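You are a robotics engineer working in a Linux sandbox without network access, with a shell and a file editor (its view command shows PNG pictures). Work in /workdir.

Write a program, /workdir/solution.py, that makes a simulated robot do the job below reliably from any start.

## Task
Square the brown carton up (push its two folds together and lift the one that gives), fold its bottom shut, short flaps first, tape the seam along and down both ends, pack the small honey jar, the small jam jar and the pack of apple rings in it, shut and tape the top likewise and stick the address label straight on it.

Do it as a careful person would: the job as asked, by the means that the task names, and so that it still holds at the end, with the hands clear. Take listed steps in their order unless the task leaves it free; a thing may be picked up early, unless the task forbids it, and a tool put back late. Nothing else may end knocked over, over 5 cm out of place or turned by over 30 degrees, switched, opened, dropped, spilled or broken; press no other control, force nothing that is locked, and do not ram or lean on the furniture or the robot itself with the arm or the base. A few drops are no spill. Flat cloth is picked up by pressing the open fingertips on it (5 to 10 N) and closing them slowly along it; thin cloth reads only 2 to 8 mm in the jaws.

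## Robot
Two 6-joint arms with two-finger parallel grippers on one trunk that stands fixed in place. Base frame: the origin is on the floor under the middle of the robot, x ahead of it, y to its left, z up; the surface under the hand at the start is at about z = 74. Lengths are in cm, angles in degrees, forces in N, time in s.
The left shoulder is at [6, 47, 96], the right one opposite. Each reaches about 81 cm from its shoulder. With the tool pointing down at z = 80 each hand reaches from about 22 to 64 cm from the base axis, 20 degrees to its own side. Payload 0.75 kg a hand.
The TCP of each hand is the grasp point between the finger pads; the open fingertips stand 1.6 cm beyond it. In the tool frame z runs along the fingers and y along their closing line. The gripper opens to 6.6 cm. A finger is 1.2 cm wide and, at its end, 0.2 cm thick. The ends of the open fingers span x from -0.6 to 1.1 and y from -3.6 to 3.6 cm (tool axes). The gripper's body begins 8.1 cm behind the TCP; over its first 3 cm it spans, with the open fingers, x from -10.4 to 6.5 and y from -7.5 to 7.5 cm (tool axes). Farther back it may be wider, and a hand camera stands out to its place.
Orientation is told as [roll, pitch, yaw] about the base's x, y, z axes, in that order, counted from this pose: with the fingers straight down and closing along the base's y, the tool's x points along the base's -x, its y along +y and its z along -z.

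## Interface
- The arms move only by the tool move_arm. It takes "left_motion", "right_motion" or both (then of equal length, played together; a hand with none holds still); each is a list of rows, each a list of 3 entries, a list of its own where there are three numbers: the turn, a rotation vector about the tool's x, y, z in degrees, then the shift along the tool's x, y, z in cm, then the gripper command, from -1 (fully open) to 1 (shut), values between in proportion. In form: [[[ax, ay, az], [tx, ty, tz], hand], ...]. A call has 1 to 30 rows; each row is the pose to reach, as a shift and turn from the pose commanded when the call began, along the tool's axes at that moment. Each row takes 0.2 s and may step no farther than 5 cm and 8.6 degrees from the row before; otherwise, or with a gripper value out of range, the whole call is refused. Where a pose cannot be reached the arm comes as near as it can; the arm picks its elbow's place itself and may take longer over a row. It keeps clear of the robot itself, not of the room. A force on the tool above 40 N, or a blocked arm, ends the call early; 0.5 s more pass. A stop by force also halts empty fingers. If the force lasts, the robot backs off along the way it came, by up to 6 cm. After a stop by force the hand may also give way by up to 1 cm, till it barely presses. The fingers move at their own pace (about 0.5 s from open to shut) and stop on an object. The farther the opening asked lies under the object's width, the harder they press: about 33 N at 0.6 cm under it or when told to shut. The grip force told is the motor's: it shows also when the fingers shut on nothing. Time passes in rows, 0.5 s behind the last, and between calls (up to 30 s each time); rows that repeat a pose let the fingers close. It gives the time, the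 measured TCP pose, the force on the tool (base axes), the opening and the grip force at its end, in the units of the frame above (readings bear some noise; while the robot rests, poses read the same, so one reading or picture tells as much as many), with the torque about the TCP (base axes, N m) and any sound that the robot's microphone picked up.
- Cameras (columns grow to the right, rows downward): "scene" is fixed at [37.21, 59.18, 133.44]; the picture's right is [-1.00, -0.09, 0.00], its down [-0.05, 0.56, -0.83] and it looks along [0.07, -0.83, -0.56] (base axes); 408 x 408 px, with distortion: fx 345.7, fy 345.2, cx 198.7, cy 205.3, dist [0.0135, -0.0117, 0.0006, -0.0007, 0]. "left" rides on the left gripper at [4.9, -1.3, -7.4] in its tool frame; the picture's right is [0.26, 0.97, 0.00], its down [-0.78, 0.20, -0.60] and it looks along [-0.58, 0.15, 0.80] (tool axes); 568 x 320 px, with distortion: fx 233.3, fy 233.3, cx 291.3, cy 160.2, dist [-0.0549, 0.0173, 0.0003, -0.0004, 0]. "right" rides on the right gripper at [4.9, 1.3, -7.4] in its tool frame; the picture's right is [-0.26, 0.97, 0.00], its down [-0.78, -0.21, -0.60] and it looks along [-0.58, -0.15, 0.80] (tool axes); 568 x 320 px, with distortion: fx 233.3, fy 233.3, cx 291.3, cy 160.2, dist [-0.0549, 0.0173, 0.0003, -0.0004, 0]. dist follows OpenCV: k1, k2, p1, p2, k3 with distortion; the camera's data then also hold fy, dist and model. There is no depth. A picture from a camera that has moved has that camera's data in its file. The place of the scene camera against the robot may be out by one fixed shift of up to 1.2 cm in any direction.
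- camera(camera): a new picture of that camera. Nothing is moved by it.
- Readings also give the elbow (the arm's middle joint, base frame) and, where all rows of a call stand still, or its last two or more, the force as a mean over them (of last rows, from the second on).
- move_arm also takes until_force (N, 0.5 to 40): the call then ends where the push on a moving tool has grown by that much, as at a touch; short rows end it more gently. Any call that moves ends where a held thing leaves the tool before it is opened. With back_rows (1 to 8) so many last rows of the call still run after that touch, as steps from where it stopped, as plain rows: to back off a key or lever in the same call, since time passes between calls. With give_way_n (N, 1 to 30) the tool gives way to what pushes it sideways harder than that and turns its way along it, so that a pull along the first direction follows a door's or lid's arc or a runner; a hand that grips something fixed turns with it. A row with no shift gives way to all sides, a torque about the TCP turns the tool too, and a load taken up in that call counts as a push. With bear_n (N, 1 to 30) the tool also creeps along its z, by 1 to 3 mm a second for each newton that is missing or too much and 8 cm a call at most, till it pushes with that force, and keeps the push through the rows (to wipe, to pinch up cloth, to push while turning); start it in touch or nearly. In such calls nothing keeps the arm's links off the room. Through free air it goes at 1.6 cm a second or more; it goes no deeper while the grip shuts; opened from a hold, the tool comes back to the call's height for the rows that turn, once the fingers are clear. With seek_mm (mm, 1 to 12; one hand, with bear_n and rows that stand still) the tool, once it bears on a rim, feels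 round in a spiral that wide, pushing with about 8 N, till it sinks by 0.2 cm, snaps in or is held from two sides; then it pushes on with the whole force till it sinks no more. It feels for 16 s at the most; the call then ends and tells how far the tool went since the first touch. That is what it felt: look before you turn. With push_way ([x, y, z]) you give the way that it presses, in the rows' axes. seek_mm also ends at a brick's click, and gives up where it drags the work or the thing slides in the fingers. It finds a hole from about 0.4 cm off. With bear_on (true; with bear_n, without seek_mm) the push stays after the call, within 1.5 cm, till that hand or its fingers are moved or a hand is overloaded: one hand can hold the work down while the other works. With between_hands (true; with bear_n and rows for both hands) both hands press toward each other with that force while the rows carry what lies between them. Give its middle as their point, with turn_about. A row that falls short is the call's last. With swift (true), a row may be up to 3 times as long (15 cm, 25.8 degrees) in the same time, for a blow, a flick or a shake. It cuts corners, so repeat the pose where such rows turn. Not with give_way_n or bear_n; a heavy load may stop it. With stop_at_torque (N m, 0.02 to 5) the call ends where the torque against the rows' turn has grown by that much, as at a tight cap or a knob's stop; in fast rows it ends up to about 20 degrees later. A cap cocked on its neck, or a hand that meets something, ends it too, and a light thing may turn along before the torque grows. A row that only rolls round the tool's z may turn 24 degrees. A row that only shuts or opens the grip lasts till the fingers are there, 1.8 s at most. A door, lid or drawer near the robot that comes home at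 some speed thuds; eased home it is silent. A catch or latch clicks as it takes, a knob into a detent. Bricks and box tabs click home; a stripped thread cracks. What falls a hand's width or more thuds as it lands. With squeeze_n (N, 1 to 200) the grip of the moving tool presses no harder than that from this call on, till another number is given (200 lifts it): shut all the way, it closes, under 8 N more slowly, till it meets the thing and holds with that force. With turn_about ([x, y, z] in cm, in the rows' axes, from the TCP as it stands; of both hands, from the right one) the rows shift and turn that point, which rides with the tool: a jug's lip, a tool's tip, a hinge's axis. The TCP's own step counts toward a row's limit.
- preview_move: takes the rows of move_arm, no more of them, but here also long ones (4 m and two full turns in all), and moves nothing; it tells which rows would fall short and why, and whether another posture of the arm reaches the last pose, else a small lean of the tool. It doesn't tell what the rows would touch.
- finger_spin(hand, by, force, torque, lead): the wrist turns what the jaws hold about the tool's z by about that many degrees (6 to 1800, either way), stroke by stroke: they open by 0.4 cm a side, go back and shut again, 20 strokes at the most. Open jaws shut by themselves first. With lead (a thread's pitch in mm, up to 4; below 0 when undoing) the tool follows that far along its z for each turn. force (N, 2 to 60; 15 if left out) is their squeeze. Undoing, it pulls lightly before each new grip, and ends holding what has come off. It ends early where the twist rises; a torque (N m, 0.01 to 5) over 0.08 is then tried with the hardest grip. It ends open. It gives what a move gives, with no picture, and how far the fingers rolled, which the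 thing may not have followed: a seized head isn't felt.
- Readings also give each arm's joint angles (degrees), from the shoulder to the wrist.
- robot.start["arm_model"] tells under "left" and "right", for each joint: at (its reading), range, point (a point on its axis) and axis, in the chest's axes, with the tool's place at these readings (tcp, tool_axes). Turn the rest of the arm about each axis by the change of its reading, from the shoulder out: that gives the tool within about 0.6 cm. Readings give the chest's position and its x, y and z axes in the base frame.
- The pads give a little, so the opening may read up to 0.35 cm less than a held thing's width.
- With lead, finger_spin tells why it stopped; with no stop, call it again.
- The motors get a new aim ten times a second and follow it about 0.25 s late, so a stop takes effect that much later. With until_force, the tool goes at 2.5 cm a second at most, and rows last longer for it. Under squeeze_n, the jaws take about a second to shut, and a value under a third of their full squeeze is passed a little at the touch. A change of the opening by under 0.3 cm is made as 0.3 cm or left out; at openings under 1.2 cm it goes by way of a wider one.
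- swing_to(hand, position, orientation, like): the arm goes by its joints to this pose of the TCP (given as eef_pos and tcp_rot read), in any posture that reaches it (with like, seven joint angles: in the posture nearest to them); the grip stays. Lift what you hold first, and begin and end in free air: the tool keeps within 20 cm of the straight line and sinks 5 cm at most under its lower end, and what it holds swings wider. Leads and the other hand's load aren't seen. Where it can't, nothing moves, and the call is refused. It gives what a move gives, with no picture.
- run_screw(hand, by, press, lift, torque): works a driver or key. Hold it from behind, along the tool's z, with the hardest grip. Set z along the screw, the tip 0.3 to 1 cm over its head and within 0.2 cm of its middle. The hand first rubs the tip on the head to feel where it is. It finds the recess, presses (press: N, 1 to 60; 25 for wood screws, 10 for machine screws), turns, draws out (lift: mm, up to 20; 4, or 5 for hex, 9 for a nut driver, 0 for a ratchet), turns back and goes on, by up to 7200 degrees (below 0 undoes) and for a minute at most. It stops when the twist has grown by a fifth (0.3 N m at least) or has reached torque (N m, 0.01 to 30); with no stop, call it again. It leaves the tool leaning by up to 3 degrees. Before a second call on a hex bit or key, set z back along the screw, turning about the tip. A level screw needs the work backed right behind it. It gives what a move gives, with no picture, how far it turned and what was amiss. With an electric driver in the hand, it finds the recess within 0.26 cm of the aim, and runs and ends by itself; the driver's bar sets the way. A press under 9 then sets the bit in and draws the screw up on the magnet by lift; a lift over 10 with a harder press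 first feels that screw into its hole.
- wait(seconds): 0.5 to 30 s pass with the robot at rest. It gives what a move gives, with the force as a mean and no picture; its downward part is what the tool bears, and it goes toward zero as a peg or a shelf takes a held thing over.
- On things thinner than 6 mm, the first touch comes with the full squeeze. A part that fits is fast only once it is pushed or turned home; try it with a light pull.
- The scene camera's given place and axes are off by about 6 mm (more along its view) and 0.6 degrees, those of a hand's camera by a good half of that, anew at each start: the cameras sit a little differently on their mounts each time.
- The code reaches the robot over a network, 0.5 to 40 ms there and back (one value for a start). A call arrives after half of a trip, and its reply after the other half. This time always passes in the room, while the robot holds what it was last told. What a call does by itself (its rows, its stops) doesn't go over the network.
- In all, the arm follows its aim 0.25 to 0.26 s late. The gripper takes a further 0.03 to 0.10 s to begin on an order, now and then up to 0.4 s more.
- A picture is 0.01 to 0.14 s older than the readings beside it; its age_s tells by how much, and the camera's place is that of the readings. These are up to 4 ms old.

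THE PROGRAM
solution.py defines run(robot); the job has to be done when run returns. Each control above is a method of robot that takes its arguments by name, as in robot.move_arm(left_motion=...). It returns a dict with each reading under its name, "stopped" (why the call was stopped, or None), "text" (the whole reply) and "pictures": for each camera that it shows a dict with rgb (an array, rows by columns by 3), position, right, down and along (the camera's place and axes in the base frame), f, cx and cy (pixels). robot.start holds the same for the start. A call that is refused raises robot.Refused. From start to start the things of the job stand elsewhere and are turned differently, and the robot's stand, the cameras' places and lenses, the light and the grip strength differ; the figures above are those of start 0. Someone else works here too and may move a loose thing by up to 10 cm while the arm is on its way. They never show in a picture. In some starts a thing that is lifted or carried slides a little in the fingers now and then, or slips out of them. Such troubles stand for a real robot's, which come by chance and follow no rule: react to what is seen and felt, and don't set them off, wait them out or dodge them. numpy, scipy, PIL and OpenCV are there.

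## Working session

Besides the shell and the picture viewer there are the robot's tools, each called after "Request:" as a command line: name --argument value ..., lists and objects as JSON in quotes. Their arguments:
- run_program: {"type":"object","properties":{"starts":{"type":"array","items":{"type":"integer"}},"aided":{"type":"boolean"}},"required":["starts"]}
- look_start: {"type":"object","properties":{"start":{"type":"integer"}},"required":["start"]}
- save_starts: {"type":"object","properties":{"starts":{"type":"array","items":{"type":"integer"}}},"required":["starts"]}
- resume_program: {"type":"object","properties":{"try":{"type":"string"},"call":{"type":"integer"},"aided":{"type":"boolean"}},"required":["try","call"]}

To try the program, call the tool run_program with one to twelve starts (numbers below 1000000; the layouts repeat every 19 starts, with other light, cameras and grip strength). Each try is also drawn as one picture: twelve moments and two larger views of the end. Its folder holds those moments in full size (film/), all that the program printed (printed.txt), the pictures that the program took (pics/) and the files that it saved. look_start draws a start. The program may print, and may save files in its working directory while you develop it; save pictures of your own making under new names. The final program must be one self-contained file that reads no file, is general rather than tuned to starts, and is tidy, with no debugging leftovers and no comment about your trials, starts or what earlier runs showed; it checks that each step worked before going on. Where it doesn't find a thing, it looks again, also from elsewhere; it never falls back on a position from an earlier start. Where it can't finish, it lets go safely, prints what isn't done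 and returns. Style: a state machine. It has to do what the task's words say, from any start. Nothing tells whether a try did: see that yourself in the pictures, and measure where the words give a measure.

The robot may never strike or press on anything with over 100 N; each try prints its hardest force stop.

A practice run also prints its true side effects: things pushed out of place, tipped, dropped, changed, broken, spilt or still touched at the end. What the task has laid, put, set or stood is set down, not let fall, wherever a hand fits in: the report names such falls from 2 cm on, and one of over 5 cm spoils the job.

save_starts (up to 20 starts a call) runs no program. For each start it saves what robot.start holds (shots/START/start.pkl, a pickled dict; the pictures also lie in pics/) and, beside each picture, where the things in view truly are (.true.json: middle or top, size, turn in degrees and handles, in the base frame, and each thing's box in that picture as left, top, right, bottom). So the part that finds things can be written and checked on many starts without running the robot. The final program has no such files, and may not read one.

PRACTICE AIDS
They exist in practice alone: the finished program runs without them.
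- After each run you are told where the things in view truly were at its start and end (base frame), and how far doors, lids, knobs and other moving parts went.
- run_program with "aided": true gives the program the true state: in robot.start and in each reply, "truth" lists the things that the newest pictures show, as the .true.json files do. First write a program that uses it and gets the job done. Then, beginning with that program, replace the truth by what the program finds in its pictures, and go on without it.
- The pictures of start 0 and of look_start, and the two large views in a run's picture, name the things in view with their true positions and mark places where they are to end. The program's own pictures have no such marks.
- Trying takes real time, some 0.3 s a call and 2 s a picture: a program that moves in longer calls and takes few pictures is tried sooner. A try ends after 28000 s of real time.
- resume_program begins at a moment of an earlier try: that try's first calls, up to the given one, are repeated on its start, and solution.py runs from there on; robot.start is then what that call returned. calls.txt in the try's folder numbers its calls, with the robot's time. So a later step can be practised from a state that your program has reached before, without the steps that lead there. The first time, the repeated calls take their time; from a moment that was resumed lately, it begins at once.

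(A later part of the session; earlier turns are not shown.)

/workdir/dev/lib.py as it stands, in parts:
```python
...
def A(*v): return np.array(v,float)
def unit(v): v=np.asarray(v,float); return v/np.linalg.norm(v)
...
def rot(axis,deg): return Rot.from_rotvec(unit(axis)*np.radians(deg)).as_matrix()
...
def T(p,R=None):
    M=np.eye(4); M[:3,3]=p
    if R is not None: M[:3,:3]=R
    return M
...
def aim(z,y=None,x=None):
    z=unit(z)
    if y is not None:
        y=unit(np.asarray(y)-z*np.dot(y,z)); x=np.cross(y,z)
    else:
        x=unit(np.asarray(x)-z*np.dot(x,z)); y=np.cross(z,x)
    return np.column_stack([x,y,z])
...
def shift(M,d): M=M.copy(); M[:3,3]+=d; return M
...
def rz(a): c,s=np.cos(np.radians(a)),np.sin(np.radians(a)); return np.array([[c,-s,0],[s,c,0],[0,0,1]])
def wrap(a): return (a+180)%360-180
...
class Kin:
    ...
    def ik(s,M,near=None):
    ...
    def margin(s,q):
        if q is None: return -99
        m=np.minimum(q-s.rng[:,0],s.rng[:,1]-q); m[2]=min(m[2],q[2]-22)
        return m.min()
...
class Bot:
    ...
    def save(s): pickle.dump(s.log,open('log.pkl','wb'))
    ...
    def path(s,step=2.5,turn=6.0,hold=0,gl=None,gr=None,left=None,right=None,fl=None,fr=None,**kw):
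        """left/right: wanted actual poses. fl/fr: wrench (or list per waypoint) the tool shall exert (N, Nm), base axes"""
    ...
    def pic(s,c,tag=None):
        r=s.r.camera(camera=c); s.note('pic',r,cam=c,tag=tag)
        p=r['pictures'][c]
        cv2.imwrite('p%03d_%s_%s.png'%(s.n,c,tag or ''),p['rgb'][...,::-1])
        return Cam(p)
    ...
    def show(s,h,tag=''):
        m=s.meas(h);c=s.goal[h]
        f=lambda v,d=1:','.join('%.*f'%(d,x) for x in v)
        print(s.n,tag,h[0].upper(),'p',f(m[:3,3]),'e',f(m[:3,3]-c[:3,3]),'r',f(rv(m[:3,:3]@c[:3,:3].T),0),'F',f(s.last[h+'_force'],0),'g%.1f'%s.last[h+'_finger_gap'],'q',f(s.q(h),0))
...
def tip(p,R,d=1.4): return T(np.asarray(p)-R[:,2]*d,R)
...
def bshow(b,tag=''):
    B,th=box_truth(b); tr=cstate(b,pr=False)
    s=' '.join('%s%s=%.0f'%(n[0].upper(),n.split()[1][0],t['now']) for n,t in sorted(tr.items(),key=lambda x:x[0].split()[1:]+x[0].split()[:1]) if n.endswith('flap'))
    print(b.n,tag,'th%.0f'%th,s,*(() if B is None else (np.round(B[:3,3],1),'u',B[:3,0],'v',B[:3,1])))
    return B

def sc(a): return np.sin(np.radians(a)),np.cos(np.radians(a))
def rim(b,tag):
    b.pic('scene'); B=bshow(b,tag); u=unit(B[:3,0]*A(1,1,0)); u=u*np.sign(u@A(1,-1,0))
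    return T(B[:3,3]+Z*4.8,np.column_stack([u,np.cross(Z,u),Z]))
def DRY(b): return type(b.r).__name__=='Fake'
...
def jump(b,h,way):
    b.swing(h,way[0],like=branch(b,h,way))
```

```bash
cd /workdir; cat solution.py; cat dev/lib.py
```

```text
import sys; sys.path.insert(0,'/workdir/dev')
from lib import *
def run(robot):
    b=Bot(robot,('046',137))
    try: main(b)
    finally: b.save()
def main(b):
    F=rim(b,'flip')
    if DRY(b): F=T([40,-16.5,90.7],rz(-50))
    u=F[:3,0]
    RL=rx(70)@aim(X*sc(20)[1]-Z*sc(20)[0],x=-Z); RR=F[:3,:3]@aim(-X*sc(30)[1]-Z*sc(30)[0],x=-Z)
    def B(a,lift): return F@T([0,-a/45,-8.55+7.35*sc(a)[0]+8.55*sc(a)[1]+lift-8.2])@T(A(0,0,0),rx(-a))@T([0,0,8.2])
    L=lambda a,lift,d=0: B(a,lift)@tip(A(-10.6-d,-.7,-4),RL,1.6); R=lambda a,lift,d=0: tip(ap(B(a,lift),[10.7+d,-.7,-4]),RR,1.6)
    for h,P in(('right',R),('left',L)): jump(b,h,[P(0,13,3),P(0,0),P(45,2),P(90,0),P(90,12,3)]); rim(b,'swing')
    b.path(left=L(0,0,2),right=R(0,0,2),gl=-.4,gr=1); rim(b,'down')
    b.path(left=L(0,0),right=R(0,0),step=.6); b.show('left'); b.show('right')
    b.path(fl=u*10,fr=-u*10,hold=1); b.show('left'); b.show('right'); rim(b,'squeeze')
    for an in ((0,),(15,30,45),(60,75,90)):
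        b.path(left=[L(a,1.5) for a in an],right=[R(a,1.5) for a in an],step=1,turn=4); b.pic('scene','turn'); bshow(b); b.show('left'); b.show('right')
    b.path(left=L(90,0),right=R(90,0),step=.4); b.path(fl=0,fr=0); b.path(left=L(90,0,2.5),right=R(90,0,2.5),step=1)
    b.path(left=[L(90,15,2.5),shift(L(90,20,2.5),Y*15)],right=R(90,15,2.5)); b.pic('scene','lying'); Bx=bshow(b)
    if DRY(b): Bx=B(90,0)@T([0,0,-4.8],np.column_stack([X,-Z,Y]))
    v=Bx[:3,1]; u=np.cross(-v,Z); c=Bx[:3,3]; C=T(c,np.column_stack([u,-v,Z]))
    H=tip(A(2,-7.3,7.175),rz(30)@aim(Y,x=X),1.6)
    def S(a,p,yaw): return T([p[0],p[1],74+7.4*sc(a)[1]+5.2*sc(a)[0]+p[2]],rz(yaw)@C[:3,:3]@rx(-a))
    dy=-45-np.degrees(np.arctan2(u[1],u[0])); goal=A(39,-17,0)
    way=[S(90*s,np.r_[(c+(goal-c)*s)[:2],2],dy*s)@H for s in np.linspace(0,1,7)]
    pre=C@H@T([0,0,-8]); jump(b,'right',[shift(pre,Z*8),pre,C@H]+way); b.go('right',pre,g=-.7); b.go('right',C@H,step=1.5); b.grip('right',1,hold=4); b.show('right')
    b.go('right',way[:4],step=1.5,turn=4); b.pic('scene','up'); bshow(b); b.go('right',way[4:],step=1.5,turn=4); b.pic('scene'); bshow(b)
    b.go('right',S(90,goal,dy)@H,step=.5); b.grip('right',-.3,hold=2); b.go('right',b.goal['right']@T([0,0,-10])); b.pic('scene','upright'); bshow(b)
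import numpy as np, pickle, cv2, os, glob, copy
from scipy.spatial.transform import Rotation as Rot
np.set_printoptions(precision=2,suppress=True,linewidth=170)
R0=np.diag([-1.,1,-1])
X,Y,Z=np.eye(3)
def A(*v): return np.array(v,float)
def unit(v): v=np.asarray(v,float); return v/np.linalg.norm(v)
def rpy2R(r): return Rot.from_euler('xyz',r,degrees=True).as_matrix()@R0
def R2rpy(R): return Rot.from_matrix(R@R0).as_euler('xyz',degrees=True)
def rot(axis,deg): return Rot.from_rotvec(unit(axis)*np.radians(deg)).as_matrix()
def rv(R): return Rot.from_matrix(R).as_rotvec(degrees=True)
def Rv(v): return Rot.from_rotvec(v,degrees=True).as_matrix()
def T(p,R=None):
    M=np.eye(4); M[:3,3]=p
    if R is not None: M[:3,:3]=R
    return M
def inv(M): return T(-M[:3,:3].T@M[:3,3],M[:3,:3].T)
def ap(M,p): return np.asarray(p,float)@M[:3,:3].T+M[:3,3]
def aim(z,y=None,x=None):
    z=unit(z)
    if y is not None:
        y=unit(np.asarray(y)-z*np.dot(y,z)); x=np.cross(y,z)
    else:
        x=unit(np.asarray(x)-z*np.dot(x,z)); y=np.cross(z,x)
    return np.column_stack([x,y,z])
def lerp(Ma,Mb,s):
    return T(Ma[:3,3]+(Mb[:3,3]-Ma[:3,3])*s, Ma[:3,:3]@Rv(rv(Ma[:3,:3].T@Mb[:3,:3])*s))
def about(point,axis,deg):
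    R=rot(axis,deg); return T(point-R@point,R)
def shift(M,d): M=M.copy(); M[:3,3]+=d; return M
def ortho(R):
    u,s,vt=np.linalg.svd(R); return u@vt

def rx(a): c,s=np.cos(np.radians(a)),np.sin(np.radians(a)); return np.array([[1,0,0],[0,c,-s],[0,s,c]])
def ry(a): c,s=np.cos(np.radians(a)),np.sin(np.radians(a)); return np.array([[c,0,s],[0,1,0],[-s,0,c]])
def rz(a): c,s=np.cos(np.radians(a)),np.sin(np.radians(a)); return np.array([[c,-s,0],[s,c,0],[0,0,1]])
def wrap(a): return (a+180)%360-180
RT=ry(-90)@R0
class Kin:
    L1,L2,L3,BEND=30.585,30.0,19.972,11.225
    rng=np.array([[-175,175],[-104,70],[2,178],[-175,175],[-105,126],[-175,175.]])
    def __init__(s,h):
        s.sh=A(6,47 if h=='left' else -47,96); s.sg=A(-1,1,1,-1,1,-1) if h=='left' else np.ones(6)
    def chain(s,q):
        R1=rz(q[0]); el=s.sh+R1@ry(q[1]+s.BEND)@Z*s.L1; R3=R1@ry(q[1]+q[2]-90); wr=el+R3[:,0]*s.L2
        R4=R3@rx(q[3]); R5=R4@ry(q[4]); R=R5@rx(q[5])@RT
        return T(wr+R[:,2]*s.L3,R),np.array([s.sh,s.sh,el,wr,wr,wr]),np.array([Z,R1[:,1],R1[:,1],R3[:,0],R4[:,1],R5[:,0]])
    def fk(s,q): return s.chain(q)[0]
    def jac(s,q,at=None):
        M,p,a=s.chain(q)
        return np.vstack([np.cross(a,(M[:3,3] if at is None else at)-p).T/100,a.T])
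    def ik(s,M,near=None):
        d=M[:3,3]-M[:3,2]*s.L3-s.sh; D=np.linalg.norm(d)
        if D>s.L1+s.L2-.02: return None
        q1=np.degrees(np.arctan2(d[1],d[0])); dip=np.degrees(np.arctan2(np.hypot(d[0],d[1]),d[2]))
        a=np.degrees(np.arccos((s.L1**2+D*D-s.L2**2)/(2*s.L1*D))); c=np.degrees(np.arccos((s.L2**2+D*D-s.L1**2)/(2*s.L2*D)))
        q2=dip-a-s.BEND; q3=dip+c-q2
        W=(rz(q1)@ry(q2+q3-90)).T@M[:3,:3]@RT.T
        q5=np.degrees(np.arccos(np.clip(W[0,0],-1,1))); q4=np.degrees(np.arctan2(W[1,0],-W[2,0])); q6=np.degrees(np.arctan2(W[0,1],W[0,2]))
        q=A(q1,q2,q3,q4,q5,q6)
        if near is None: return q
        opts=[q,A(q1,q2,q3,q4+180,-q5,q6+180)]
        opts=[near+wrap(o-near) for o in opts]
        return min(opts,key=lambda o:np.abs(o-near).sum())
    def margin(s,q):
        if q is None: return -99
        m=np.minimum(q-s.rng[:,0],s.rng[:,1]-q); m[2]=min(m[2],q[2]-22)
        return m.min()
MID=A(0,-1.03,-.33,0,0,0); PLAY=A(.17,1.0,.45,.28,.3,.22); STIFF=A(2.9,4.3,3.6,1.15,1.8,.38)

CAMT={}
for h,sg in (('left',-1),('right',1)):
    CAMT[h]=T([4.9,1.3*sg,-7.4],ortho(np.array([[-0.26*sg,0.97,0],[-0.78,-0.205*sg,-0.6],[-0.58,-0.15*sg,0.8]]).T))

class Cam:
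    def __init__(s,p):
        s.rgb=p.get('rgb'); s.M=T(p['position'],ortho(np.column_stack([p['right'],p['down'],p['along']])))
        s.K=np.array([[p['f'],0,p['cx']],[0,p.get('fy',p['f']),p['cy']],[0,0,1.]]); s.dist=np.array(p.get('dist',np.zeros(5)),float)
    def proj(s,P,M=None):
        c=ap(inv(s.M if M is None else M),np.atleast_2d(P))
        x,y=c[:,0]/c[:,2],c[:,1]/c[:,2]; r2=np.minimum(x*x+y*y,3); k1,k2,p1,p2,k3=s.dist
        g=1+k1*r2+k2*r2**2+k3*r2**3
        xd=x*g+2*p1*x*y+p2*(r2+2*x*x); yd=y*g+p1*(r2+2*y*y)+2*p2*x*y
        return np.column_stack([s.K[0,0]*xd+s.K[0,2],s.K[1,1]*yd+s.K[1,2]])
    def rays(s,uv):
        n=cv2.undistortPointsIter(np.atleast_2d(np.asarray(uv,float)).reshape(-1,1,2),s.K,s.dist,None,None,(3,30,1e-9)).reshape(-1,2)
        return np.column_stack([n,np.ones(len(n))])@s.M[:3,:3].T
    def onz(s,uv,z):
        d=s.rays(uv); o=s.M[:3,3]
        return o+d*((z-o[2])/d[:,2])[:,None]

class Bot:
    wide=150
    def __init__(s,robot,state=None):
        s.r=robot; s.last=robot.start; s.log=[]; s.n=0; s.truth=robot.start.get('truth')
        s.kin={h:Kin(h) for h in ('left','right')}
        if state:
            run,n=state; e=[e for e in pickle.load(open(glob.glob('/workdir/runs/%s*/log.pkl'%run)[0],'rb')) if e['n']==n][0]
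            s.last=e['last']; s.cmd=e['cmd']; s.g=e['g']; s.goal=e['goal']; s.load=e['load']; s.dir=e['dir']; s.n=n; s.mem=e.get('mem',{}); s.truth=s.truth or e['reply'].get('truth')
        else:
            s.cmd={h:s.meas(h) for h in s.kin}; s.goal=dict(s.cmd); s.g={h:-1. for h in s.cmd}; s.load={h:np.zeros(6) for h in s.cmd}; s.dir={h:np.zeros(6) for h in s.cmd}; s.mem={}
    def meas(s,h): return T(s.last[h+'_eef_pos'],rpy2R(s.last[h+'_tcp_rot']))
    def q(s,h):
        q=np.array(s.last[h+'_joint angles'])[[0,1,3,4,5,6]]*s.kin[h].sg
        f=s.kin[h].ik(s.meas(h),q)
        return q if f is None or abs(f-q).max()>1 else f
    def note(s,kind,r,**k):
        s.n+=1
        if 'clock' in r and 'left_eef_pos' in r: s.last=r
        if 'truth' in r: s.truth=r['truth']
        s.log.append(copy.deepcopy(dict(kind=kind,n=s.n,reply={a:b for a,b in r.items() if a not in('text',)},last={a:b for a,b in s.last.items() if a not in('text','pictures','truth')},cmd=s.cmd,g=s.g,goal=s.goal,load=s.load,dir=s.dir,mem=s.mem,**k)))
        extra=[l for l in r['text'].split('\n') if not l.startswith(('clock','left_','right_','chest','left joints','right joints','taken','stops so far'))]
        if extra: print('   !!',s.n,kind,' | '.join(extra)[:s.wide])
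    def save(s): pickle.dump(s.log,open('log.pkl','wb'))
    def swing(s,h,M,like=None):
        k={} if like is None else dict(like=[float(v) for v in np.insert(like*s.kin[h].sg,2,0)])
        r=s.r.swing_to(hand=h,position=M[:3,3].tolist(),orientation=R2rpy(M[:3,:3]).tolist(),**k)
        s.cmd[h]=M.copy(); s.goal[h]=M.copy(); s.note('swing',r); return r
    def sync(s):
        for h in s.cmd: s.swing(h,s.meas(h))
    def path(s,step=2.5,turn=6.0,hold=0,gl=None,gr=None,left=None,right=None,fl=None,fr=None,**kw):
        """left/right: wanted actual poses. fl/fr: wrench (or list per waypoint) the tool shall exert (N, Nm), base axes"""
        ways={h:([w] if isinstance(w,np.ndarray) and w.ndim==2 else list(w)) for h,w in (('left',left),('right',right)) if w is not None}
        gs={}
        for h,g,f in(('left',gl,fl),('right',gr,fr)):
            if g is not None and np.ndim(g): gs[h]=[s.g[h]]+list(g); s.g[h]=g[-1]
            elif g is not None: s.g[h]=g
            if g is not None or f is not None: ways.setdefault(h,None)
        n=max([len(w) for w in ways.values() if w]+[1]); loads={}
        for h in ways:
            if not ways[h]: ways[h]=[s.goal[h]]
            ways[h]=ways[h]+[ways[h][-1]]*(n-len(ways[h]))
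            f={'left':fl,'right':fr}[h]
            f=np.atleast_2d(s.load[h] if f is None else np.array(f,float))
            if f.shape[1]==1: f=np.zeros((1,3))
            f=np.pad(f,((0,0),(0,6-f.shape[1]))); loads[h]=list(f)+[f[-1]]*(n-len(f))
        want={h:[] for h in ways}; prev={h:(s.goal[h],s.load[h]) for h in ways}; par=[]
        for i in range(n):
            m=1
            for h in ways:
                D=inv(prev[h][0])@ways[h][i]
                m=max(m,int(np.ceil(np.linalg.norm(D[:3,3])/step-1e-6)),int(np.ceil(np.linalg.norm(rv(D[:3,:3]))/turn-1e-6)),int(np.ceil(np.linalg.norm(loads[h][i]-prev[h][1])/2)))
            par+=[i+(j+1)/m for j in range(m)]
            for h in ways:
                want[h]+=[(lerp(prev[h][0],ways[h][i],(j+1)/m),prev[h][1]+(loads[h][i]-prev[h][1])*(j+1)/m) for j in range(m)]; prev[h]=(ways[h][i],loads[h][i])
        rows={}
        for h in ways:
            k=s.kin[h]; q=s.q(h); rows[h]=[]; d=s.dir[h].copy()
            for M,f in want[h]:
                qn=k.ik(M,q)
                if qn is None or k.margin(qn)<-15 or (qn<k.rng[:,0]).any() or (qn>k.rng[:,1]).any(): raise RuntimeError('unreachable %s %s %s'%(h,M[:3,3],qn))
                mv=np.abs(qn-q)>.06; d=np.where(mv,np.sign(qn-q),d); q=np.where(mv,qn,q)
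                qc=qn+MID+PLAY*d+k.jac(qn).T@f/STIFF
                rows[h].append(k.fk(np.clip(qc,k.rng[:,0]+.1,k.rng[:,1]-.1)))
            s.dir[h]=d; s.goal[h],s.load[h]=want[h][-1]
        out={h:[] for h in ways}; prev={h:s.cmd[h] for h in ways}; par2=[]
        for i in range(len(next(iter(rows.values())))):
            m=1
            for h in ways:
                D=inv(prev[h])@rows[h][i]; m=max(m,int(np.ceil(np.linalg.norm(D[:3,3])/4.9)),int(np.ceil(np.linalg.norm(rv(D[:3,:3]))/8.4)))
            par2+=[par[i]]*m
            for h in ways: out[h]+=[lerp(prev[h],rows[h][i],(j+1)/m) for j in range(m)]; prev[h]=rows[h][i]
        rows=out
        for h in ways: rows[h]+=[rows[h][-1]]*hold
        N=len(next(iter(rows.values()))); par2+=[par2[-1]]*hold
        G={h:np.interp(par2,range(len(gs[h])),gs[h]) if h in gs else [s.g[h]]*N for h in ways}
        for a in range(0,N,30):
            args={}
            for h in ways:
                Ci=inv(s.cmd[h]); args[h+'_motion']=[[rv((Ci@M)[:3,:3]).tolist(),(Ci@M)[:3,3].tolist(),float(g)] for M,g in zip(rows[h][a:a+30],G[h][a:a+30])]
            r=s.r.move_arm(**args,**kw)
            for h in ways: s.cmd[h]=rows[h][a:a+30][-1].copy()
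            s.last=r
            for h in ways:
                if r['stopped'] or ' hand out of reach' in r['text']: s.cmd[h]=s.meas(h); s.goal[h]=s.meas(h); s.load[h]=np.zeros(6)
            s.note('move',r)
            if r['stopped']: break
        return r
    def go(s,h,M=None,g=None,f=None,**kw):
        return s.path(**{h:M,'g'+h[0]:g,'f'+h[0]:f},**kw)
    def grip(s,h,g,**kw): return s.path(**{'g'+h[0]:g},**kw)
    def pic(s,c,tag=None):
        r=s.r.camera(camera=c); s.note('pic',r,cam=c,tag=tag)
        p=r['pictures'][c]
        cv2.imwrite('p%03d_%s_%s.png'%(s.n,c,tag or ''),p['rgb'][...,::-1])
        return Cam(p)
    def wait(s,t): r=s.r.wait(seconds=t); s.note('wait',r); return r
    def thing(s,name):
        for t in s.truth or []:
            if t['name']==name: return t
    def show(s,h,tag=''):
        m=s.meas(h);c=s.goal[h]
        f=lambda v,d=1:','.join('%.*f'%(d,x) for x in v)
        print(s.n,tag,h[0].upper(),'p',f(m[:3,3]),'e',f(m[:3,3]-c[:3,3]),'r',f(rv(m[:3,:3]@c[:3,:3].T),0),'F',f(s.last[h+'_force'],0),'g%.1f'%s.last[h+'_finger_gap'],'q',f(s.q(h),0))
def look_pose(h,eye,target,down):
    z=unit(np.asarray(target,float)-eye); y=unit(np.asarray(down)-z*np.dot(down,z))
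    return T(eye,np.column_stack([np.cross(y,z),y,z]))@inv(CAMT[h])
def body_points():
    pts=[[0,0,1.6],[0,3.6,1.6],[0,-3.6,1.6]]
    for x in(-10.4,6.5):
        for y in(-7.5,7.5):
            for z in(-8.1,-11.1): pts.append([x,y,z])
    pts+= [[0,0,-20]]
    return np.array(pts,float)
def cstate(b,tag='',pr=True):
    tr={t['name'][13:]:t for t in b.truth if t['name'].startswith('brown carton')}
    s=' '.join('%s%s=%.0f'%(n.split()[0][0].upper(),n.split()[1][0],t['now']) for n,t in sorted(tr.items(),key=lambda x:x[0].split()[1:]+x[0].split()[:1]) if 'now' in t)
    c=tr.get('')
    if pr: print(b.n,tag,'t=%.0f'%b.last['clock'],s,(c['centre'],c['yaw'],c['tilt']) if c else '',tr['inside']['top'] if 'inside' in tr else '')
    return tr
def flat_frame(b):
    t=b.thing('brown carton inside'); y=np.radians(t['yaw'])
    u=A(np.cos(y),np.sin(y),0); v=np.cross(Z,u); o=np.array(t['top'])+4.2*v; o[2]=74
    return T(o,np.column_stack([u,v,Z]))
def tip(p,R,d=1.4): return T(np.asarray(p)-R[:,2]*d,R)
def frame_of(t,key='centre'): return T(t[key],rz(t['yaw']))
def kabsch(a,b):
    a,b=np.array(a),np.array(b); ma,mb=a.mean(0),b.mean(0); u,s,vt=np.linalg.svd((b-mb).T@(a-ma)); R=u@np.diag([1,1,np.linalg.det(u@vt)])@vt
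    return T(mb-R@ma,R)
def walls(th):
    """wall frames in the box frame (centre of the tube): x along the wall, y = v, z inward"""
    c,s=np.cos(np.radians(th)),np.sin(np.radians(th)); out={}
    for n,mid,d in(('front',A(-7*c,0,-7*s),X),('right',A(10,0,0),A(c,0,s)),('back',A(7*c,0,7*s),-X),('left',A(-10,0,0),-A(c,0,s))):
        z=np.cross(d,Y); out[n]=T(mid-.175*z,np.column_stack([d,Y,z]))
    return out
def box_truth(b):
    tr=cstate(b,pr=False); th=[tr[k]['now'] for k in('left wall','right wall') if k in tr]+[180-tr[k]['now'] for k in('back wall',) if k in tr]
    th=th[0] if th else 90; W=walls(th); a=[];p=[]
    for n,t in tr.items():
        w=n.split()
        if n=='': a.append(W['front'][:3,3]); p.append(t['centre'])
        elif n.endswith('wall'): a.append(W[w[0]][:3,3]); p.append(t['centre'])
        elif n.endswith('flap'):
            sg=1 if w[1]=='top' else -1; h=4.8 if w[0] in('front','back') else 4.42; f=np.radians(t['now'])
            a+=[ap(W[w[0]],[0,sg*(h+3.58*np.cos(f)),3.58*np.sin(f)]),ap(W[w[0]],[0,sg*h,0])]; p+=[t['centre'],t['pivot']]
    if len(a)<4: return None,th
    return kabsch(a,p),th
def bshow(b,tag=''):
    B,th=box_truth(b); tr=cstate(b,pr=False)
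    s=' '.join('%s%s=%.0f'%(n[0].upper(),n.split()[1][0],t['now']) for n,t in sorted(tr.items(),key=lambda x:x[0].split()[1:]+x[0].split()[:1]) if n.endswith('flap'))
    print(b.n,tag,'th%.0f'%th,s,*(() if B is None else (np.round(B[:3,3],1),'u',B[:3,0],'v',B[:3,1])))
    return B

def sc(a): return np.sin(np.radians(a)),np.cos(np.radians(a))
def rim(b,tag):
    b.pic('scene'); B=bshow(b,tag); u=unit(B[:3,0]*A(1,1,0)); u=u*np.sign(u@A(1,-1,0))
    return T(B[:3,3]+Z*4.8,np.column_stack([u,np.cross(Z,u),Z]))
def DRY(b): return type(b.r).__name__=='Fake'
def branch(b,h,way):
    k=b.kin[h]; q0=k.ik(way[0]); best=None
    if q0 is None: raise RuntimeError('unreachable %s'%way[0][:3,3])
    for q in(q0,wrap(q0*A(1,1,1,1,-1,1)+A(0,0,0,180,0,180))):
        p=q; m=k.margin(q)
        for Ma,Mb in zip(way,way[1:]):
            for s in np.linspace(0,1,7)[1:]:
                p=k.ik(lerp(Ma,Mb,s),p); m=min(m,k.margin(p))
                if p is None: raise RuntimeError('unreachable %s'%Mb[:3,3])
        c=min(m,5)*100+min(m,30)*10-abs(q-b.q(h)).sum()
        if best is None or c>best[0]: best=c,q
    return best[1]
def jump(b,h,way):
    b.swing(h,way[0],like=branch(b,h,way))
```

Request:
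resume_program --try "046_start18" --call 137 --aided true

```text
start 18: the program crashed; ended at 330 s after 21 calls; force stops 0; side effects: none; picture: runs/049_start18/film.png
truly, at the start (base frame, cm): brown carton middle [45.4, -8.2, 74.2], turned -89.0 degrees; small honey jar middle [47.6, 20.8, 78.2], turned -74.0 degrees; brown carton inside top [41.2, -8.2, 81.3], turned -89.0 degrees; small jam jar middle [40.6, 18.8, 78.2], turned -74.0 degrees; pack of apple rings middle [33.5, 16.8, 78.3], turned -74.0 degrees; address label middle [57.8, 16.5, 81.5], turned -90.0 degrees; brown carton left bottom flap middle [37.3, -5.2, 74.8], turned to 0.0 degrees (shut 90.0, open 0.0); brown carton front bottom flap middle [37.0, -8.3, 74.2], turned to 0.0 degrees (shut 90.0, open 0.0); brown carton back bottom flap middle [37.1, -22.2, 75.1], turned to 0.0 degrees (shut 90.0, open 0.0); brown carton left wall middle [45.3, -5.2, 74.8], turned to 2.0 degrees (shut 90.0, open 0.0); brown carton right bottom flap middle [37.5, -25.3, 74.4], turned to -0.0 degrees (shut 90.0, open 0.0); brown carton back wall middle [45.5, -22.2, 75.1], turned to 178.0 degrees (shut 90.0, open 0.0); farm goods board middle [40.6, 18.8, 74.4], turned -74.0 degrees; brown carton right wall middle [45.5, -25.2, 74.4], turned to 2.0 degrees (shut 90.0, open 0.0); brown carton left top flap middle [53.3, -5.1, 74.8], turned to 0.0 degrees (shut 90.0, open 0.0); brown carton front top flap middle [53.8, -8.1, 74.2], turned to 0.0 degrees (shut 90.0, open 0.0)
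truly, at the end (base frame, cm): brown carton middle [37.5, -18.2, 85.9], turned -53.0 degrees; small honey jar middle [47.6, 20.8, 78.2], turned -74.0 degrees; brown carton inside top [43.2, -13.8, 90.1], turned -53.0 degrees; small jam jar middle [40.6, 18.8, 78.2], turned -74.0 degrees; pack of apple rings middle [33.5, 16.8, 78.3], turned -74.0 degrees; address label middle [57.8, 16.5, 81.5], turned -90.0 degrees; brown carton right bottom flap middle [47.2, -19.1, 90.3], turned to 89.9 degrees (shut 90.0, open 0.0); brown carton right wall middle [49.4, -21.9, 85.9], turned to 90.0 degrees (shut 90.0, open 0.0); brown carton front bottom flap middle [40.4, -16.0, 90.7], turned to 90.2 degrees (shut 90.0, open 0.0); brown carton back bottom flap middle [46.1, -11.6, 90.7], turned to 90.3 degrees (shut 90.0, open 0.0); brown carton right top flap middle [49.4, -21.9, 77.9], turned to 0.0 degrees (shut 90.0, open 0.0); brown carton back wall middle [49.0, -9.5, 85.9], turned to 90.0 degrees (shut 90.0, open 0.0); brown carton left bottom flap middle [39.2, -8.6, 90.3], turned to 89.9 degrees (shut 90.0, open 0.0); brown carton front top flap middle [37.6, -18.2, 77.5], turned to 0.7 degrees (shut 90.0, open 0.0); brown carton back top flap middle [48.9, -9.5, 77.5], turned to 0.3 degrees (shut 90.0, open 0.0); red tape gun middle [46.5, -43.1, 76.9], turned -14.0 degrees
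truly, parts that move: brown carton left bottom flap turns from 90 (shut) to 0 (open) degrees: 0 at the start, 0 to 90 on the way, 89.9 at the end; brown carton front bottom flap turns from 90 (shut) to 0 (open) degrees: 0 at the start, 0 to 90.3 on the way, 90.2 at the end; brown carton back bottom flap turns from 90 (shut) to 0 (open) degrees: 0 at the start, 0 to 90.3 on the way, 90.3 at the end; brown carton left wall turns from 90 (shut) to 0 (open) degrees: 2 at the start, 2 to 2 on the way, 2 at the end; brown carton right bottom flap turns from 90 (shut) to 0 (open) degrees: -0 at the start, -0 to 90 on the way, 89.9 at the end; brown carton back wall turns from 90 (shut) to 0 (open) degrees: 178 at the start, 90 to 178 on the way, 90 at the end; brown carton right wall turns from 90 (shut) to 0 (open) degrees: 2 at the start, 2 to 90 on the way, 90 at the end; brown carton left top flap turns from 90 (shut) to 0 (open) degrees: 0 at the start, 0 to 0 on the way, 0 at the end
44 down th90 Bb=90 Fb=90 Lb=90 Rb=90 Bt=1 Ft=1 Rt=0 [ 40.1 -16.4  85.9] u [ 0.63 -0.78 -0.  ] v [-0.  0. -1.]
145  L p 31.5,-7.7,86.4 e 0.0,0.1,-0.5 r 0,1,0 F -3,9,3 g4.6 q -79,47,93,-59,-58,105
145  R p 47.1,-26.3,86.9 e -0.1,-0.1,-0.6 r -1,1,-0 F 11,1,-3 g0.0 q 8,48,70,48,99,-130
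146  L p 31.5,-7.8,86.6 e 0.0,0.0,-0.3 r 0,0,-0 F -7,6,-2 g4.6 q -79,47,93,-58,-58,105
146  R p 47.0,-26.1,86.9 e -0.2,0.1,-0.6 r -0,1,-0 F 17,-7,-5 g0.0 q 8,48,71,49,99,-130
147 squeeze th90 Bb=90 Fb=90 Lb=90 Rb=90 Bt=1 Ft=1 Rt=0 [ 40.2 -16.   86. ] u [ 0.67 -0.74 -0.01] v [-0.01  0.01 -1.  ]
149  th90 Bb=90 Fb=90 Lb=90 Rb=90 Bt=1 Ft=1 Rt=0 [ 40.4 -15.5  86.7] u [ 0.72 -0.69 -0.04] v [-0.03  0.03 -1.  ]
149  L p 31.4,-7.9,87.7 e -0.1,-0.1,-0.7 r 1,0,-0 F -2,-5,-8 g4.6 q -79,45,94,-59,-57,106
149  R p 47.0,-26.1,88.5 e -0.2,0.2,-0.5 r -0,1,0 F 8,-4,-5 g0.0 q 8,47,71,49,100,-129
151  th90 Bb=90 Fb=90 Rb=90 Bt=1 Ft=1 Rt=0 [ 41.7 -15.1  88. ] u [ 0.63 -0.78 -0.03] v [-0.29 -0.2  -0.93]
151  L p 33.4,-6.5,90.8 e -0.0,-0.2,0.1 r -0,0,-0 F -4,-2,-3 g4.6 q -72,33,101,-53,-36,63
151  R p 48.8,-24.9,90.7 e -0.1,-0.0,-0.3 r -0,0,-0 F -6,-9,0 g0.0 q 9,49,62,50,103,-124
153  th90 Bb=90 Fb=90 Lb=90 Rb=90 Bt=0 Ft=1 Rt=0 [ 43.2 -13.8  85.9] u [ 0.61 -0.8   0.  ] v [ 0. -0. -1.]
153  L p 34.4,-5.7,83.9 e 0.1,-0.1,-0.1 r -0,0,0 F -5,7,3 g4.6 q -63,40,105,-9,-37,-16
153  R p 49.1,-24.4,84.0 e -0.3,0.0,-0.3 r -1,1,0 F -5,-9,2 g0.0 q 10,57,60,49,99,-128
158  th90 Bb=90 Fb=90 Lb=90 Rb=90 Bt=0 Ft=1 Rt=0 [ 43.2 -13.8  85.9] u [ 0.61 -0.8   0.  ] v [ 0. -0. -1.]
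Traceback (most recent call last):
  File "solution.py", line 5, in run
    try: main(b)
         ~~~~^^^
  File "solution.py", line 28, in main
    pre=C@H@T([0,0,-8]); jump(b,'right',[shift(pre,Z*8),pre,C@H]+way); b.go('right',pre,g=-.7); b.go('right',C@H,step=1.5); b.grip('right',1,hold=4); b.show('right')
                         ~~~~^^^^^^^^^^^^^^^^^^^^^^^^^^^^^^^^^^^^^^^^
  File "/workdir/dev/lib.py", line 262, in jump
    b.swing(h,way[0],like=branch(b,h,way))
                          ~~~~~~^^^^^^^^^
  File "/workdir/dev/lib.py", line 257, in branch
    if p is None: raise RuntimeError('unreachable %s'%Mb[:3,3])
                  ^^^^^^^^^^^^^^^^^^^^^^^^^^^^^^^^^^^^^^^^^^^^^
RuntimeError: unreachable [ 43.25 -13.84  77.45]
```

```bash
cd /workdir; ls runs/049_start18/*.png; cat dev/crop.py; python dev/crop.py 049 1.0 4 'p14*scene*' 'p15*scene*'
```

```text
runs/049_start18/film.png
runs/049_start18/p138_scene_.png
runs/049_start18/p140_scene_.png
runs/049_start18/p142_scene_.png
runs/049_start18/p144_scene_.png
runs/049_start18/p147_scene_.png
runs/049_start18/p149_scene_turn.png
runs/049_start18/p151_scene_turn.png
runs/049_start18/p153_scene_turn.png
runs/049_start18/p158_scene_lying.png
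"""crop.py RUN scale cols  pat:x0,y0,x1,y1[:f] ..."""
import sys,glob,os,cv2,numpy as np
r=sys.argv[1]; r=sorted(glob.glob('/workdir/runs/*'),key=os.path.getmtime)[-1] if r=='-' else glob.glob('/workdir/runs/%s_*'%r)[0]
ims=[]
for a in sys.argv[4:]:
    p=a.split(':'); 
    for f in sorted(glob.glob(r+'/p*%s*.png'%p[0])):
        im=cv2.imread(f)
        if len(p)>1 and p[1]: x0,y0,x1,y1=map(int,p[1].split(',')); im=im[y0:y1,x0:x1]
        if len(p)>2: im=im[::-1,::-1]
        s=float(sys.argv[2]); im=cv2.resize((255*(im/255.)**.8).astype('uint8'),None,fx=s,fy=s,interpolation=cv2.INTER_CUBIC if s>1 else cv2.INTER_AREA)
        cv2.putText(im,os.path.basename(f)[1:-4],(2,12),0,.4,(0,255,255)); ims.append(im)
c=int(sys.argv[3]); H=max(i.shape[0] for i in ims); W=max(i.shape[1] for i in ims)
ims=[np.pad(i,((0,H-i.shape[0]),(0,W-i.shape[1]),(0,0))) for i in ims]; ims+=[ims[0]*0]*(-len(ims)%c)
cv2.imwrite('/workdir/view/a.png',np.vstack([np.hstack(ims[i:i+c]) for i in range(0,len(ims),c)]))Traceback (most recent call last):
  File "/workdir/dev/crop.py", line 13, in <module>
    c=int(sys.argv[3]); H=max(i.shape[0] for i in ims); W=max(i.shape[1] for i in ims)
                          ~~~^^^^^^^^^^^^^^^^^^^^^^^^^
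ValueError: max() iterable argument is empty
```

```bash
cd /workdir; python dev/crop.py 049 1.6 3 '147:150,80,380,280' '149:150,80,380,280' '151:150,80,380,280' '153:150,80,380,280'
```

```text
(no output)
```

View /workdir/view/a.png

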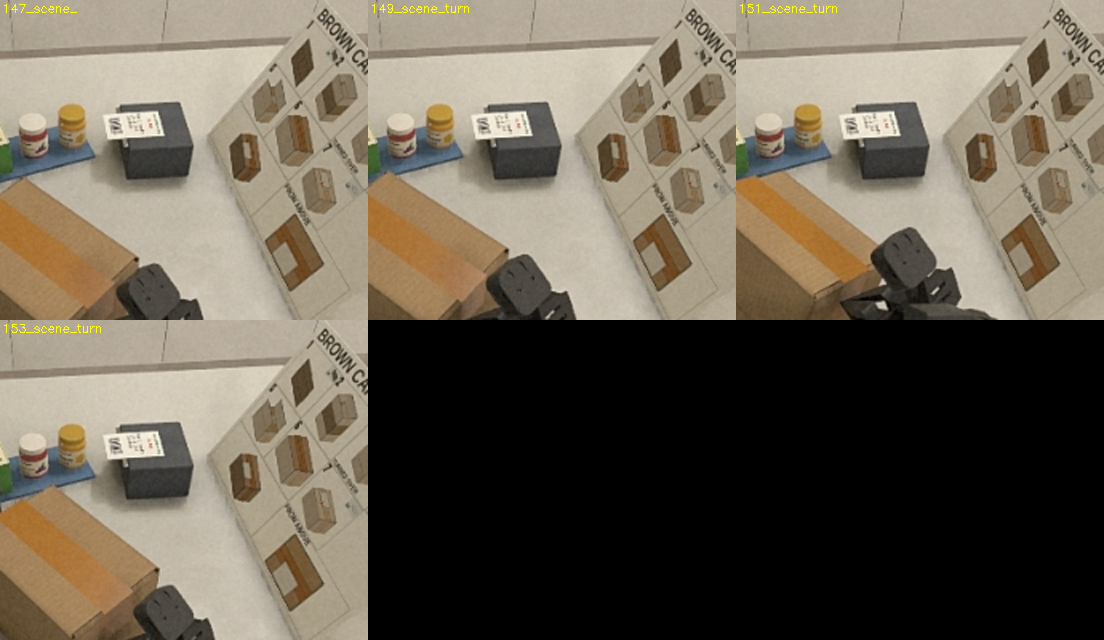

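```bash
cd /workdir; python dev/crop.py 049 1.6 3 '147:30,130,290,350' '149:30,130,290,350' '151:30,130,290,350' '153:30,130,290,350'
```

```text
(no output)
```

View /workdir/view/a.png

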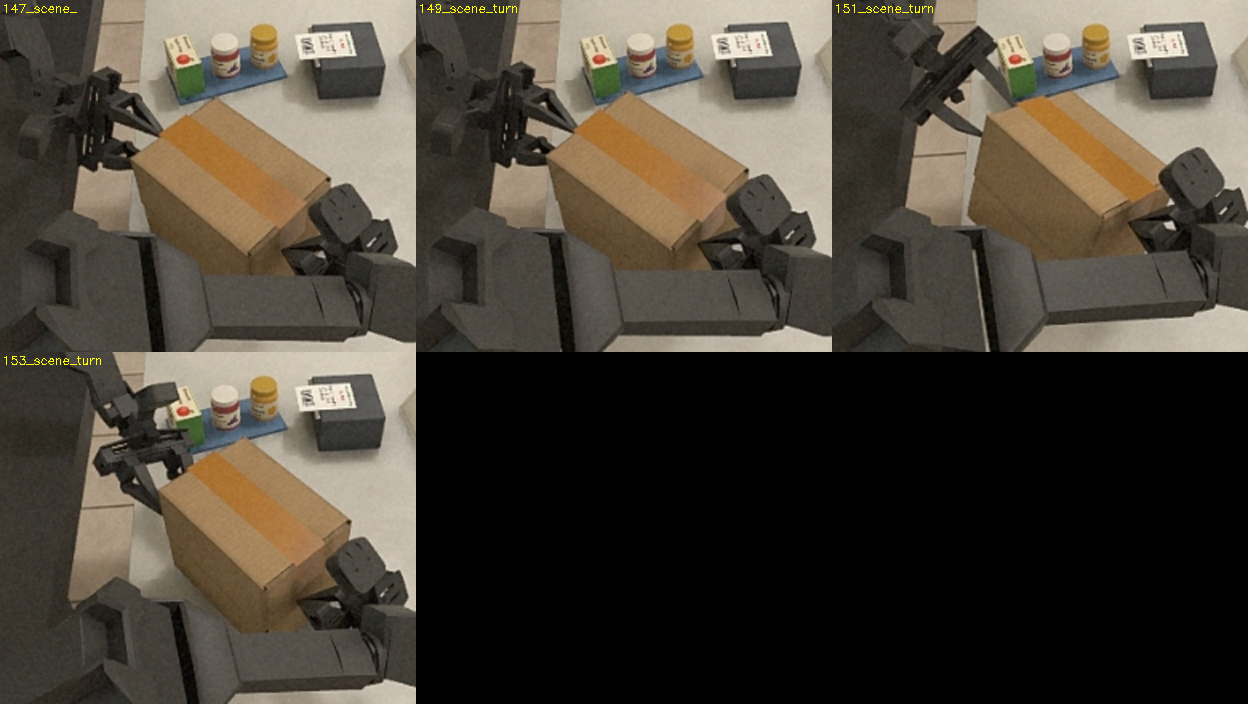

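```bash
cd /workdir
cat > /tmp/fl.py <<'E'
import sys; sys.path.insert(0,'/workdir/dev')
from lib import *
def pose(h,F,a,p,up,c):
    sg=1 if h=='right' else -1
    n=-sg*unit([1,-1,0]); R=aim(n*sc(p)[1]-Z*sc(p)[0],x=Z*up)
    loc=tip(A(sg*(10.35-1.77),-sg*(7.35-1.77),0),R,1.6)
    d=unit([10.35,-7.35,0])
    return T(c,F@rot(d,a))@loc
for way in(1,-1):
 for yaw1 in (0,25):
  for h in('left','right'):
    k=Kin(h)
    for up in(1,-1):
      for br in(0,1):
        qs=[];q=None
        seq=[(0,47,A(39,-17,84.7),0),(0,47,A(39,-15,97),0)]+[(a,47*sc(a)[1],A(39,-15,100),0) for a in range(0,181,5)]+[(180,-47,A(39,-15,97),yaw1),(180,-47,A(39,-17,80),yaw1)]
        for a,p,c,yw in seq:
            M=pose(h,rz(-45+yw),a*way,p,up,c)
            if q is None:
                q=k.ik(M)
                if br: q=wrap(q*A(1,1,1,1,-1,1)+A(0,0,0,180,0,180))
            else: q=k.ik(M,q)
            if q is None: break
            qs.append(q)
        qs=np.array(qs)
        if q is None: continue
        m=min(k.margin(x) for x in qs)
        if m>-5: print(way,yaw1,h,up,br,'m%.0f'%m,'q5min%.0f'%abs(qs[:,4]).min(),'q0',qs[0].round(0),'mid',qs[20,3:].round(0),'end',qs[-1].round(0))
E
python /tmp/fl.py
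```

```text
1 0 left -1 0 m13 q5min3 q0 [-52.  40.  79. -48.  34.  73.] mid [ 55. -40.  48.] end [-56.  42.  86. 134. -14.  56.]
1 0 right 1 0 m14 q5min51 q0 [  9.  19. 119.  58.  53.  57.] mid [ 90. 103. -50.] end [   9.   31.  110.   50.   61. -134.]
1 25 right 1 0 m14 q5min51 q0 [  9.  19. 119.  58.  53.  57.] mid [ 90. 103. -50.] end [  13.   45.   80.   36.   83. -135.]
-1 0 right 1 1 m7 q5min53 q0 [   9.   19.  119. -122.  -53. -123.] mid [-103.  -90.  -41.] end [   9.   31.  110. -130.  -61.   46.]
-1 0 right -1 0 m28 q5min53 q0 [   9.   19.  119.   58.   53. -123.] mid [ 77.  90. -41.] end [  9.  31. 110.  50.  61.  46.]
-1 25 right 1 1 m4 q5min53 q0 [   9.   19.  119. -122.  -53. -123.] mid [-103.  -90.  -41.] end [  13.   45.   80. -144.  -83.   45.]
-1 25 right -1 0 m25 q5min53 q0 [   9.   19.  119.   58.   53. -123.] mid [ 77.  90. -41.] end [13. 45. 80. 36. 83. 45.]
```

```bash
cd /workdir; sed -i 's/d=unit(\[10.35,-7.35,0\])/d=unit([1,-1,0])/; s/for yaw1 in (0,25)/for yaw1 in (0,10)/; s/if m>-5/if m>-15/' /tmp/fl.py; python /tmp/fl.py
```

```text
1 0 left 1 0 m20 q5min8 q0 [ -52.   40.   79.  -48.   34. -107.] mid [-121.   59.   49.] end [-48.  50.  70. -50.  36.  77.]
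1 0 left -1 1 m20 q5min8 q0 [ -52.   40.   79.  132.  -34. -107.] mid [ 59. -59.  49.] end [-48.  50.  70. 130. -36.  77.]
1 0 right 1 0 m28 q5min46 q0 [  9.  19. 119.  58.  53.  57.] mid [ 91.  90. -47.] end [  10.   21.  129.   69.   46. -137.]
1 0 right -1 1 m7 q5min46 q0 [   9.   19.  119. -122.  -53.   57.] mid [-89. -90. -47.] end [  10.   21.  129. -111.  -46. -137.]
1 10 left 1 0 m25 q5min8 q0 [ -52.   40.   79.  -48.   34. -107.] mid [-121.   59.   49.] end [-52.  45.  80. -52.  24.  71.]
1 10 left -1 1 m23 q5min8 q0 [ -52.   40.   79.  132.  -34. -107.] mid [ 59. -59.  49.] end [-52.  45.  80. 128. -24.  71.]
1 10 right 1 0 m28 q5min47 q0 [  9.  19. 119.  58.  53.  57.] mid [ 91.  90. -47.] end [   9.   26.  119.   58.   54. -135.]
1 10 right -1 1 m7 q5min47 q0 [   9.   19.  119. -122.  -53.   57.] mid [-89. -90. -47.] end [   9.   26.  119. -122.  -54. -135.]
-1 0 left 1 1 m20 q5min12 q0 [-52.  40.  79. 132. -34.  73.] mid [ 63. -56.  43.] end [ -48.   50.   70.  130.  -36. -103.]
-1 0 left -1 0 m20 q5min12 q0 [-52.  40.  79. -48.  34.  73.] mid [-117.   56.   43.] end [ -48.   50.   70.  -50.   36. -103.]
-1 0 right 1 1 m9 q5min45 q0 [   9.   19.  119. -122.  -53. -123.] mid [-89. -90. -55.] end [  10.   21.  129. -111.  -46.   43.]
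-1 0 right -1 0 m30 q5min45 q0 [   9.   19.  119.   58.   53. -123.] mid [ 91.  90. -55.] end [ 10.  21. 129.  69.  46.  43.]
-1 10 left 1 1 m23 q5min12 q0 [-52.  40.  79. 132. -34.  73.] mid [ 63. -56.  43.] end [ -52.   45.   80.  128.  -24. -109.]
-1 10 left -1 0 m25 q5min12 q0 [-52.  40.  79. -48.  34.  73.] mid [-117.   56.   43.] end [ -52.   45.   80.  -52.   24. -109.]
-1 10 right 1 1 m9 q5min45 q0 [   9.   19.  119. -122.  -53. -123.] mid [-89. -90. -55.] end [   9.   26.  119. -122.  -54.   45.]
-1 10 right -1 0 m30 q5min45 q0 [   9.   19.  119.   58.   53. -123.] mid [ 91.  90. -55.] end [  9.  26. 119.  58.  54.  45.]
```

```bash
cd /workdir; cat > solution.py <<'E'
import sys; sys.path.insert(0,'/workdir/dev')
from lib import *
def run(robot):
    b=Bot(robot,('046',137))
    try: main(b)
    finally: b.save()
def main(b):
    F=rim(b,'flip')
    if DRY(b): F=T([40,-16.5,90.7],rz(-50))
    F=F@T([0,0,-6]); az=np.degrees(np.arctan2(F[1,0],F[0,0]))
    def hand(B,sg,p,d=0):
        n=-sg*unit([1,-1,0]); R=aim(n*sc(p)[1]-Z*sc(p)[0],x=Z)
        return B@tip(A(sg*(10.35-1.77),-sg*(7.35-1.77),0)-n*d,R,1.6)
    def box(c,a,yaw): return T(c,rz(yaw)@rot([1,-1,0],a))
    def move(seq,f,**k):
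        Bs=[box(c,a,y) for c,a,y,p in seq]; D=[B[:3,:3]@unit([10.35,-7.35,0])*f for B in Bs]
        b.path(left=[hand(B,-1,s[3]) for B,s in zip(Bs,seq)],right=[hand(B,1,s[3]) for B,s in zip(Bs,seq)],fl=D,fr=[-d for d in D],**k)
        b.pic('scene','turn'); bshow(b); b.show('left'); b.show('right')
    c0=F[:3,3]; hi=A(39,-15,98); c1=A(39,-17,80.1)
    for h,sg in(('right',1),('left',-1)):
        jump(b,h,[shift(hand(F,sg,47,4),Z*12),hand(F,sg,47),hand(box(hi,0,-45),sg,0),hand(box(hi,90,-45),sg,0),hand(box(hi,180,-45),sg,0)])
    b.path(left=hand(F,-1,47,4),right=hand(F,1,47,4),gl=-.5,gr=-.5)
    b.path(left=hand(F,-1,47),right=hand(F,1,47),step=1)
    move([(c0,0,az,47)],16,hold=1)
    move([(c0+Z*5,0,az,40),(hi,0,-45,0)],16,step=1.5,turn=5)
    move([(hi,a,-45,0) for a in(30,60,90)],16)
    move([(hi,a,-45,0) for a in(120,150,180)],16)
    move([(c1+Z*7,180,-35,-40),(c1+Z*2,180,-35,-47)],16,step=1.5,turn=5)
    move([(c1-Z*.5,180,-35,-47)],16,step=.5)
    b.path(fl=0,fr=0); B=box(c1,180,-35)
    b.path(left=[hand(B,-1,-47,4),shift(hand(B,-1,-47,5),Z*14)],right=[hand(B,1,-47,4),shift(hand(B,1,-47,5),Z*14)]); rim(b,'done')
E
python dev/dry.py 046 137 | tail -30
```

```text
dry ok, t=330
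```

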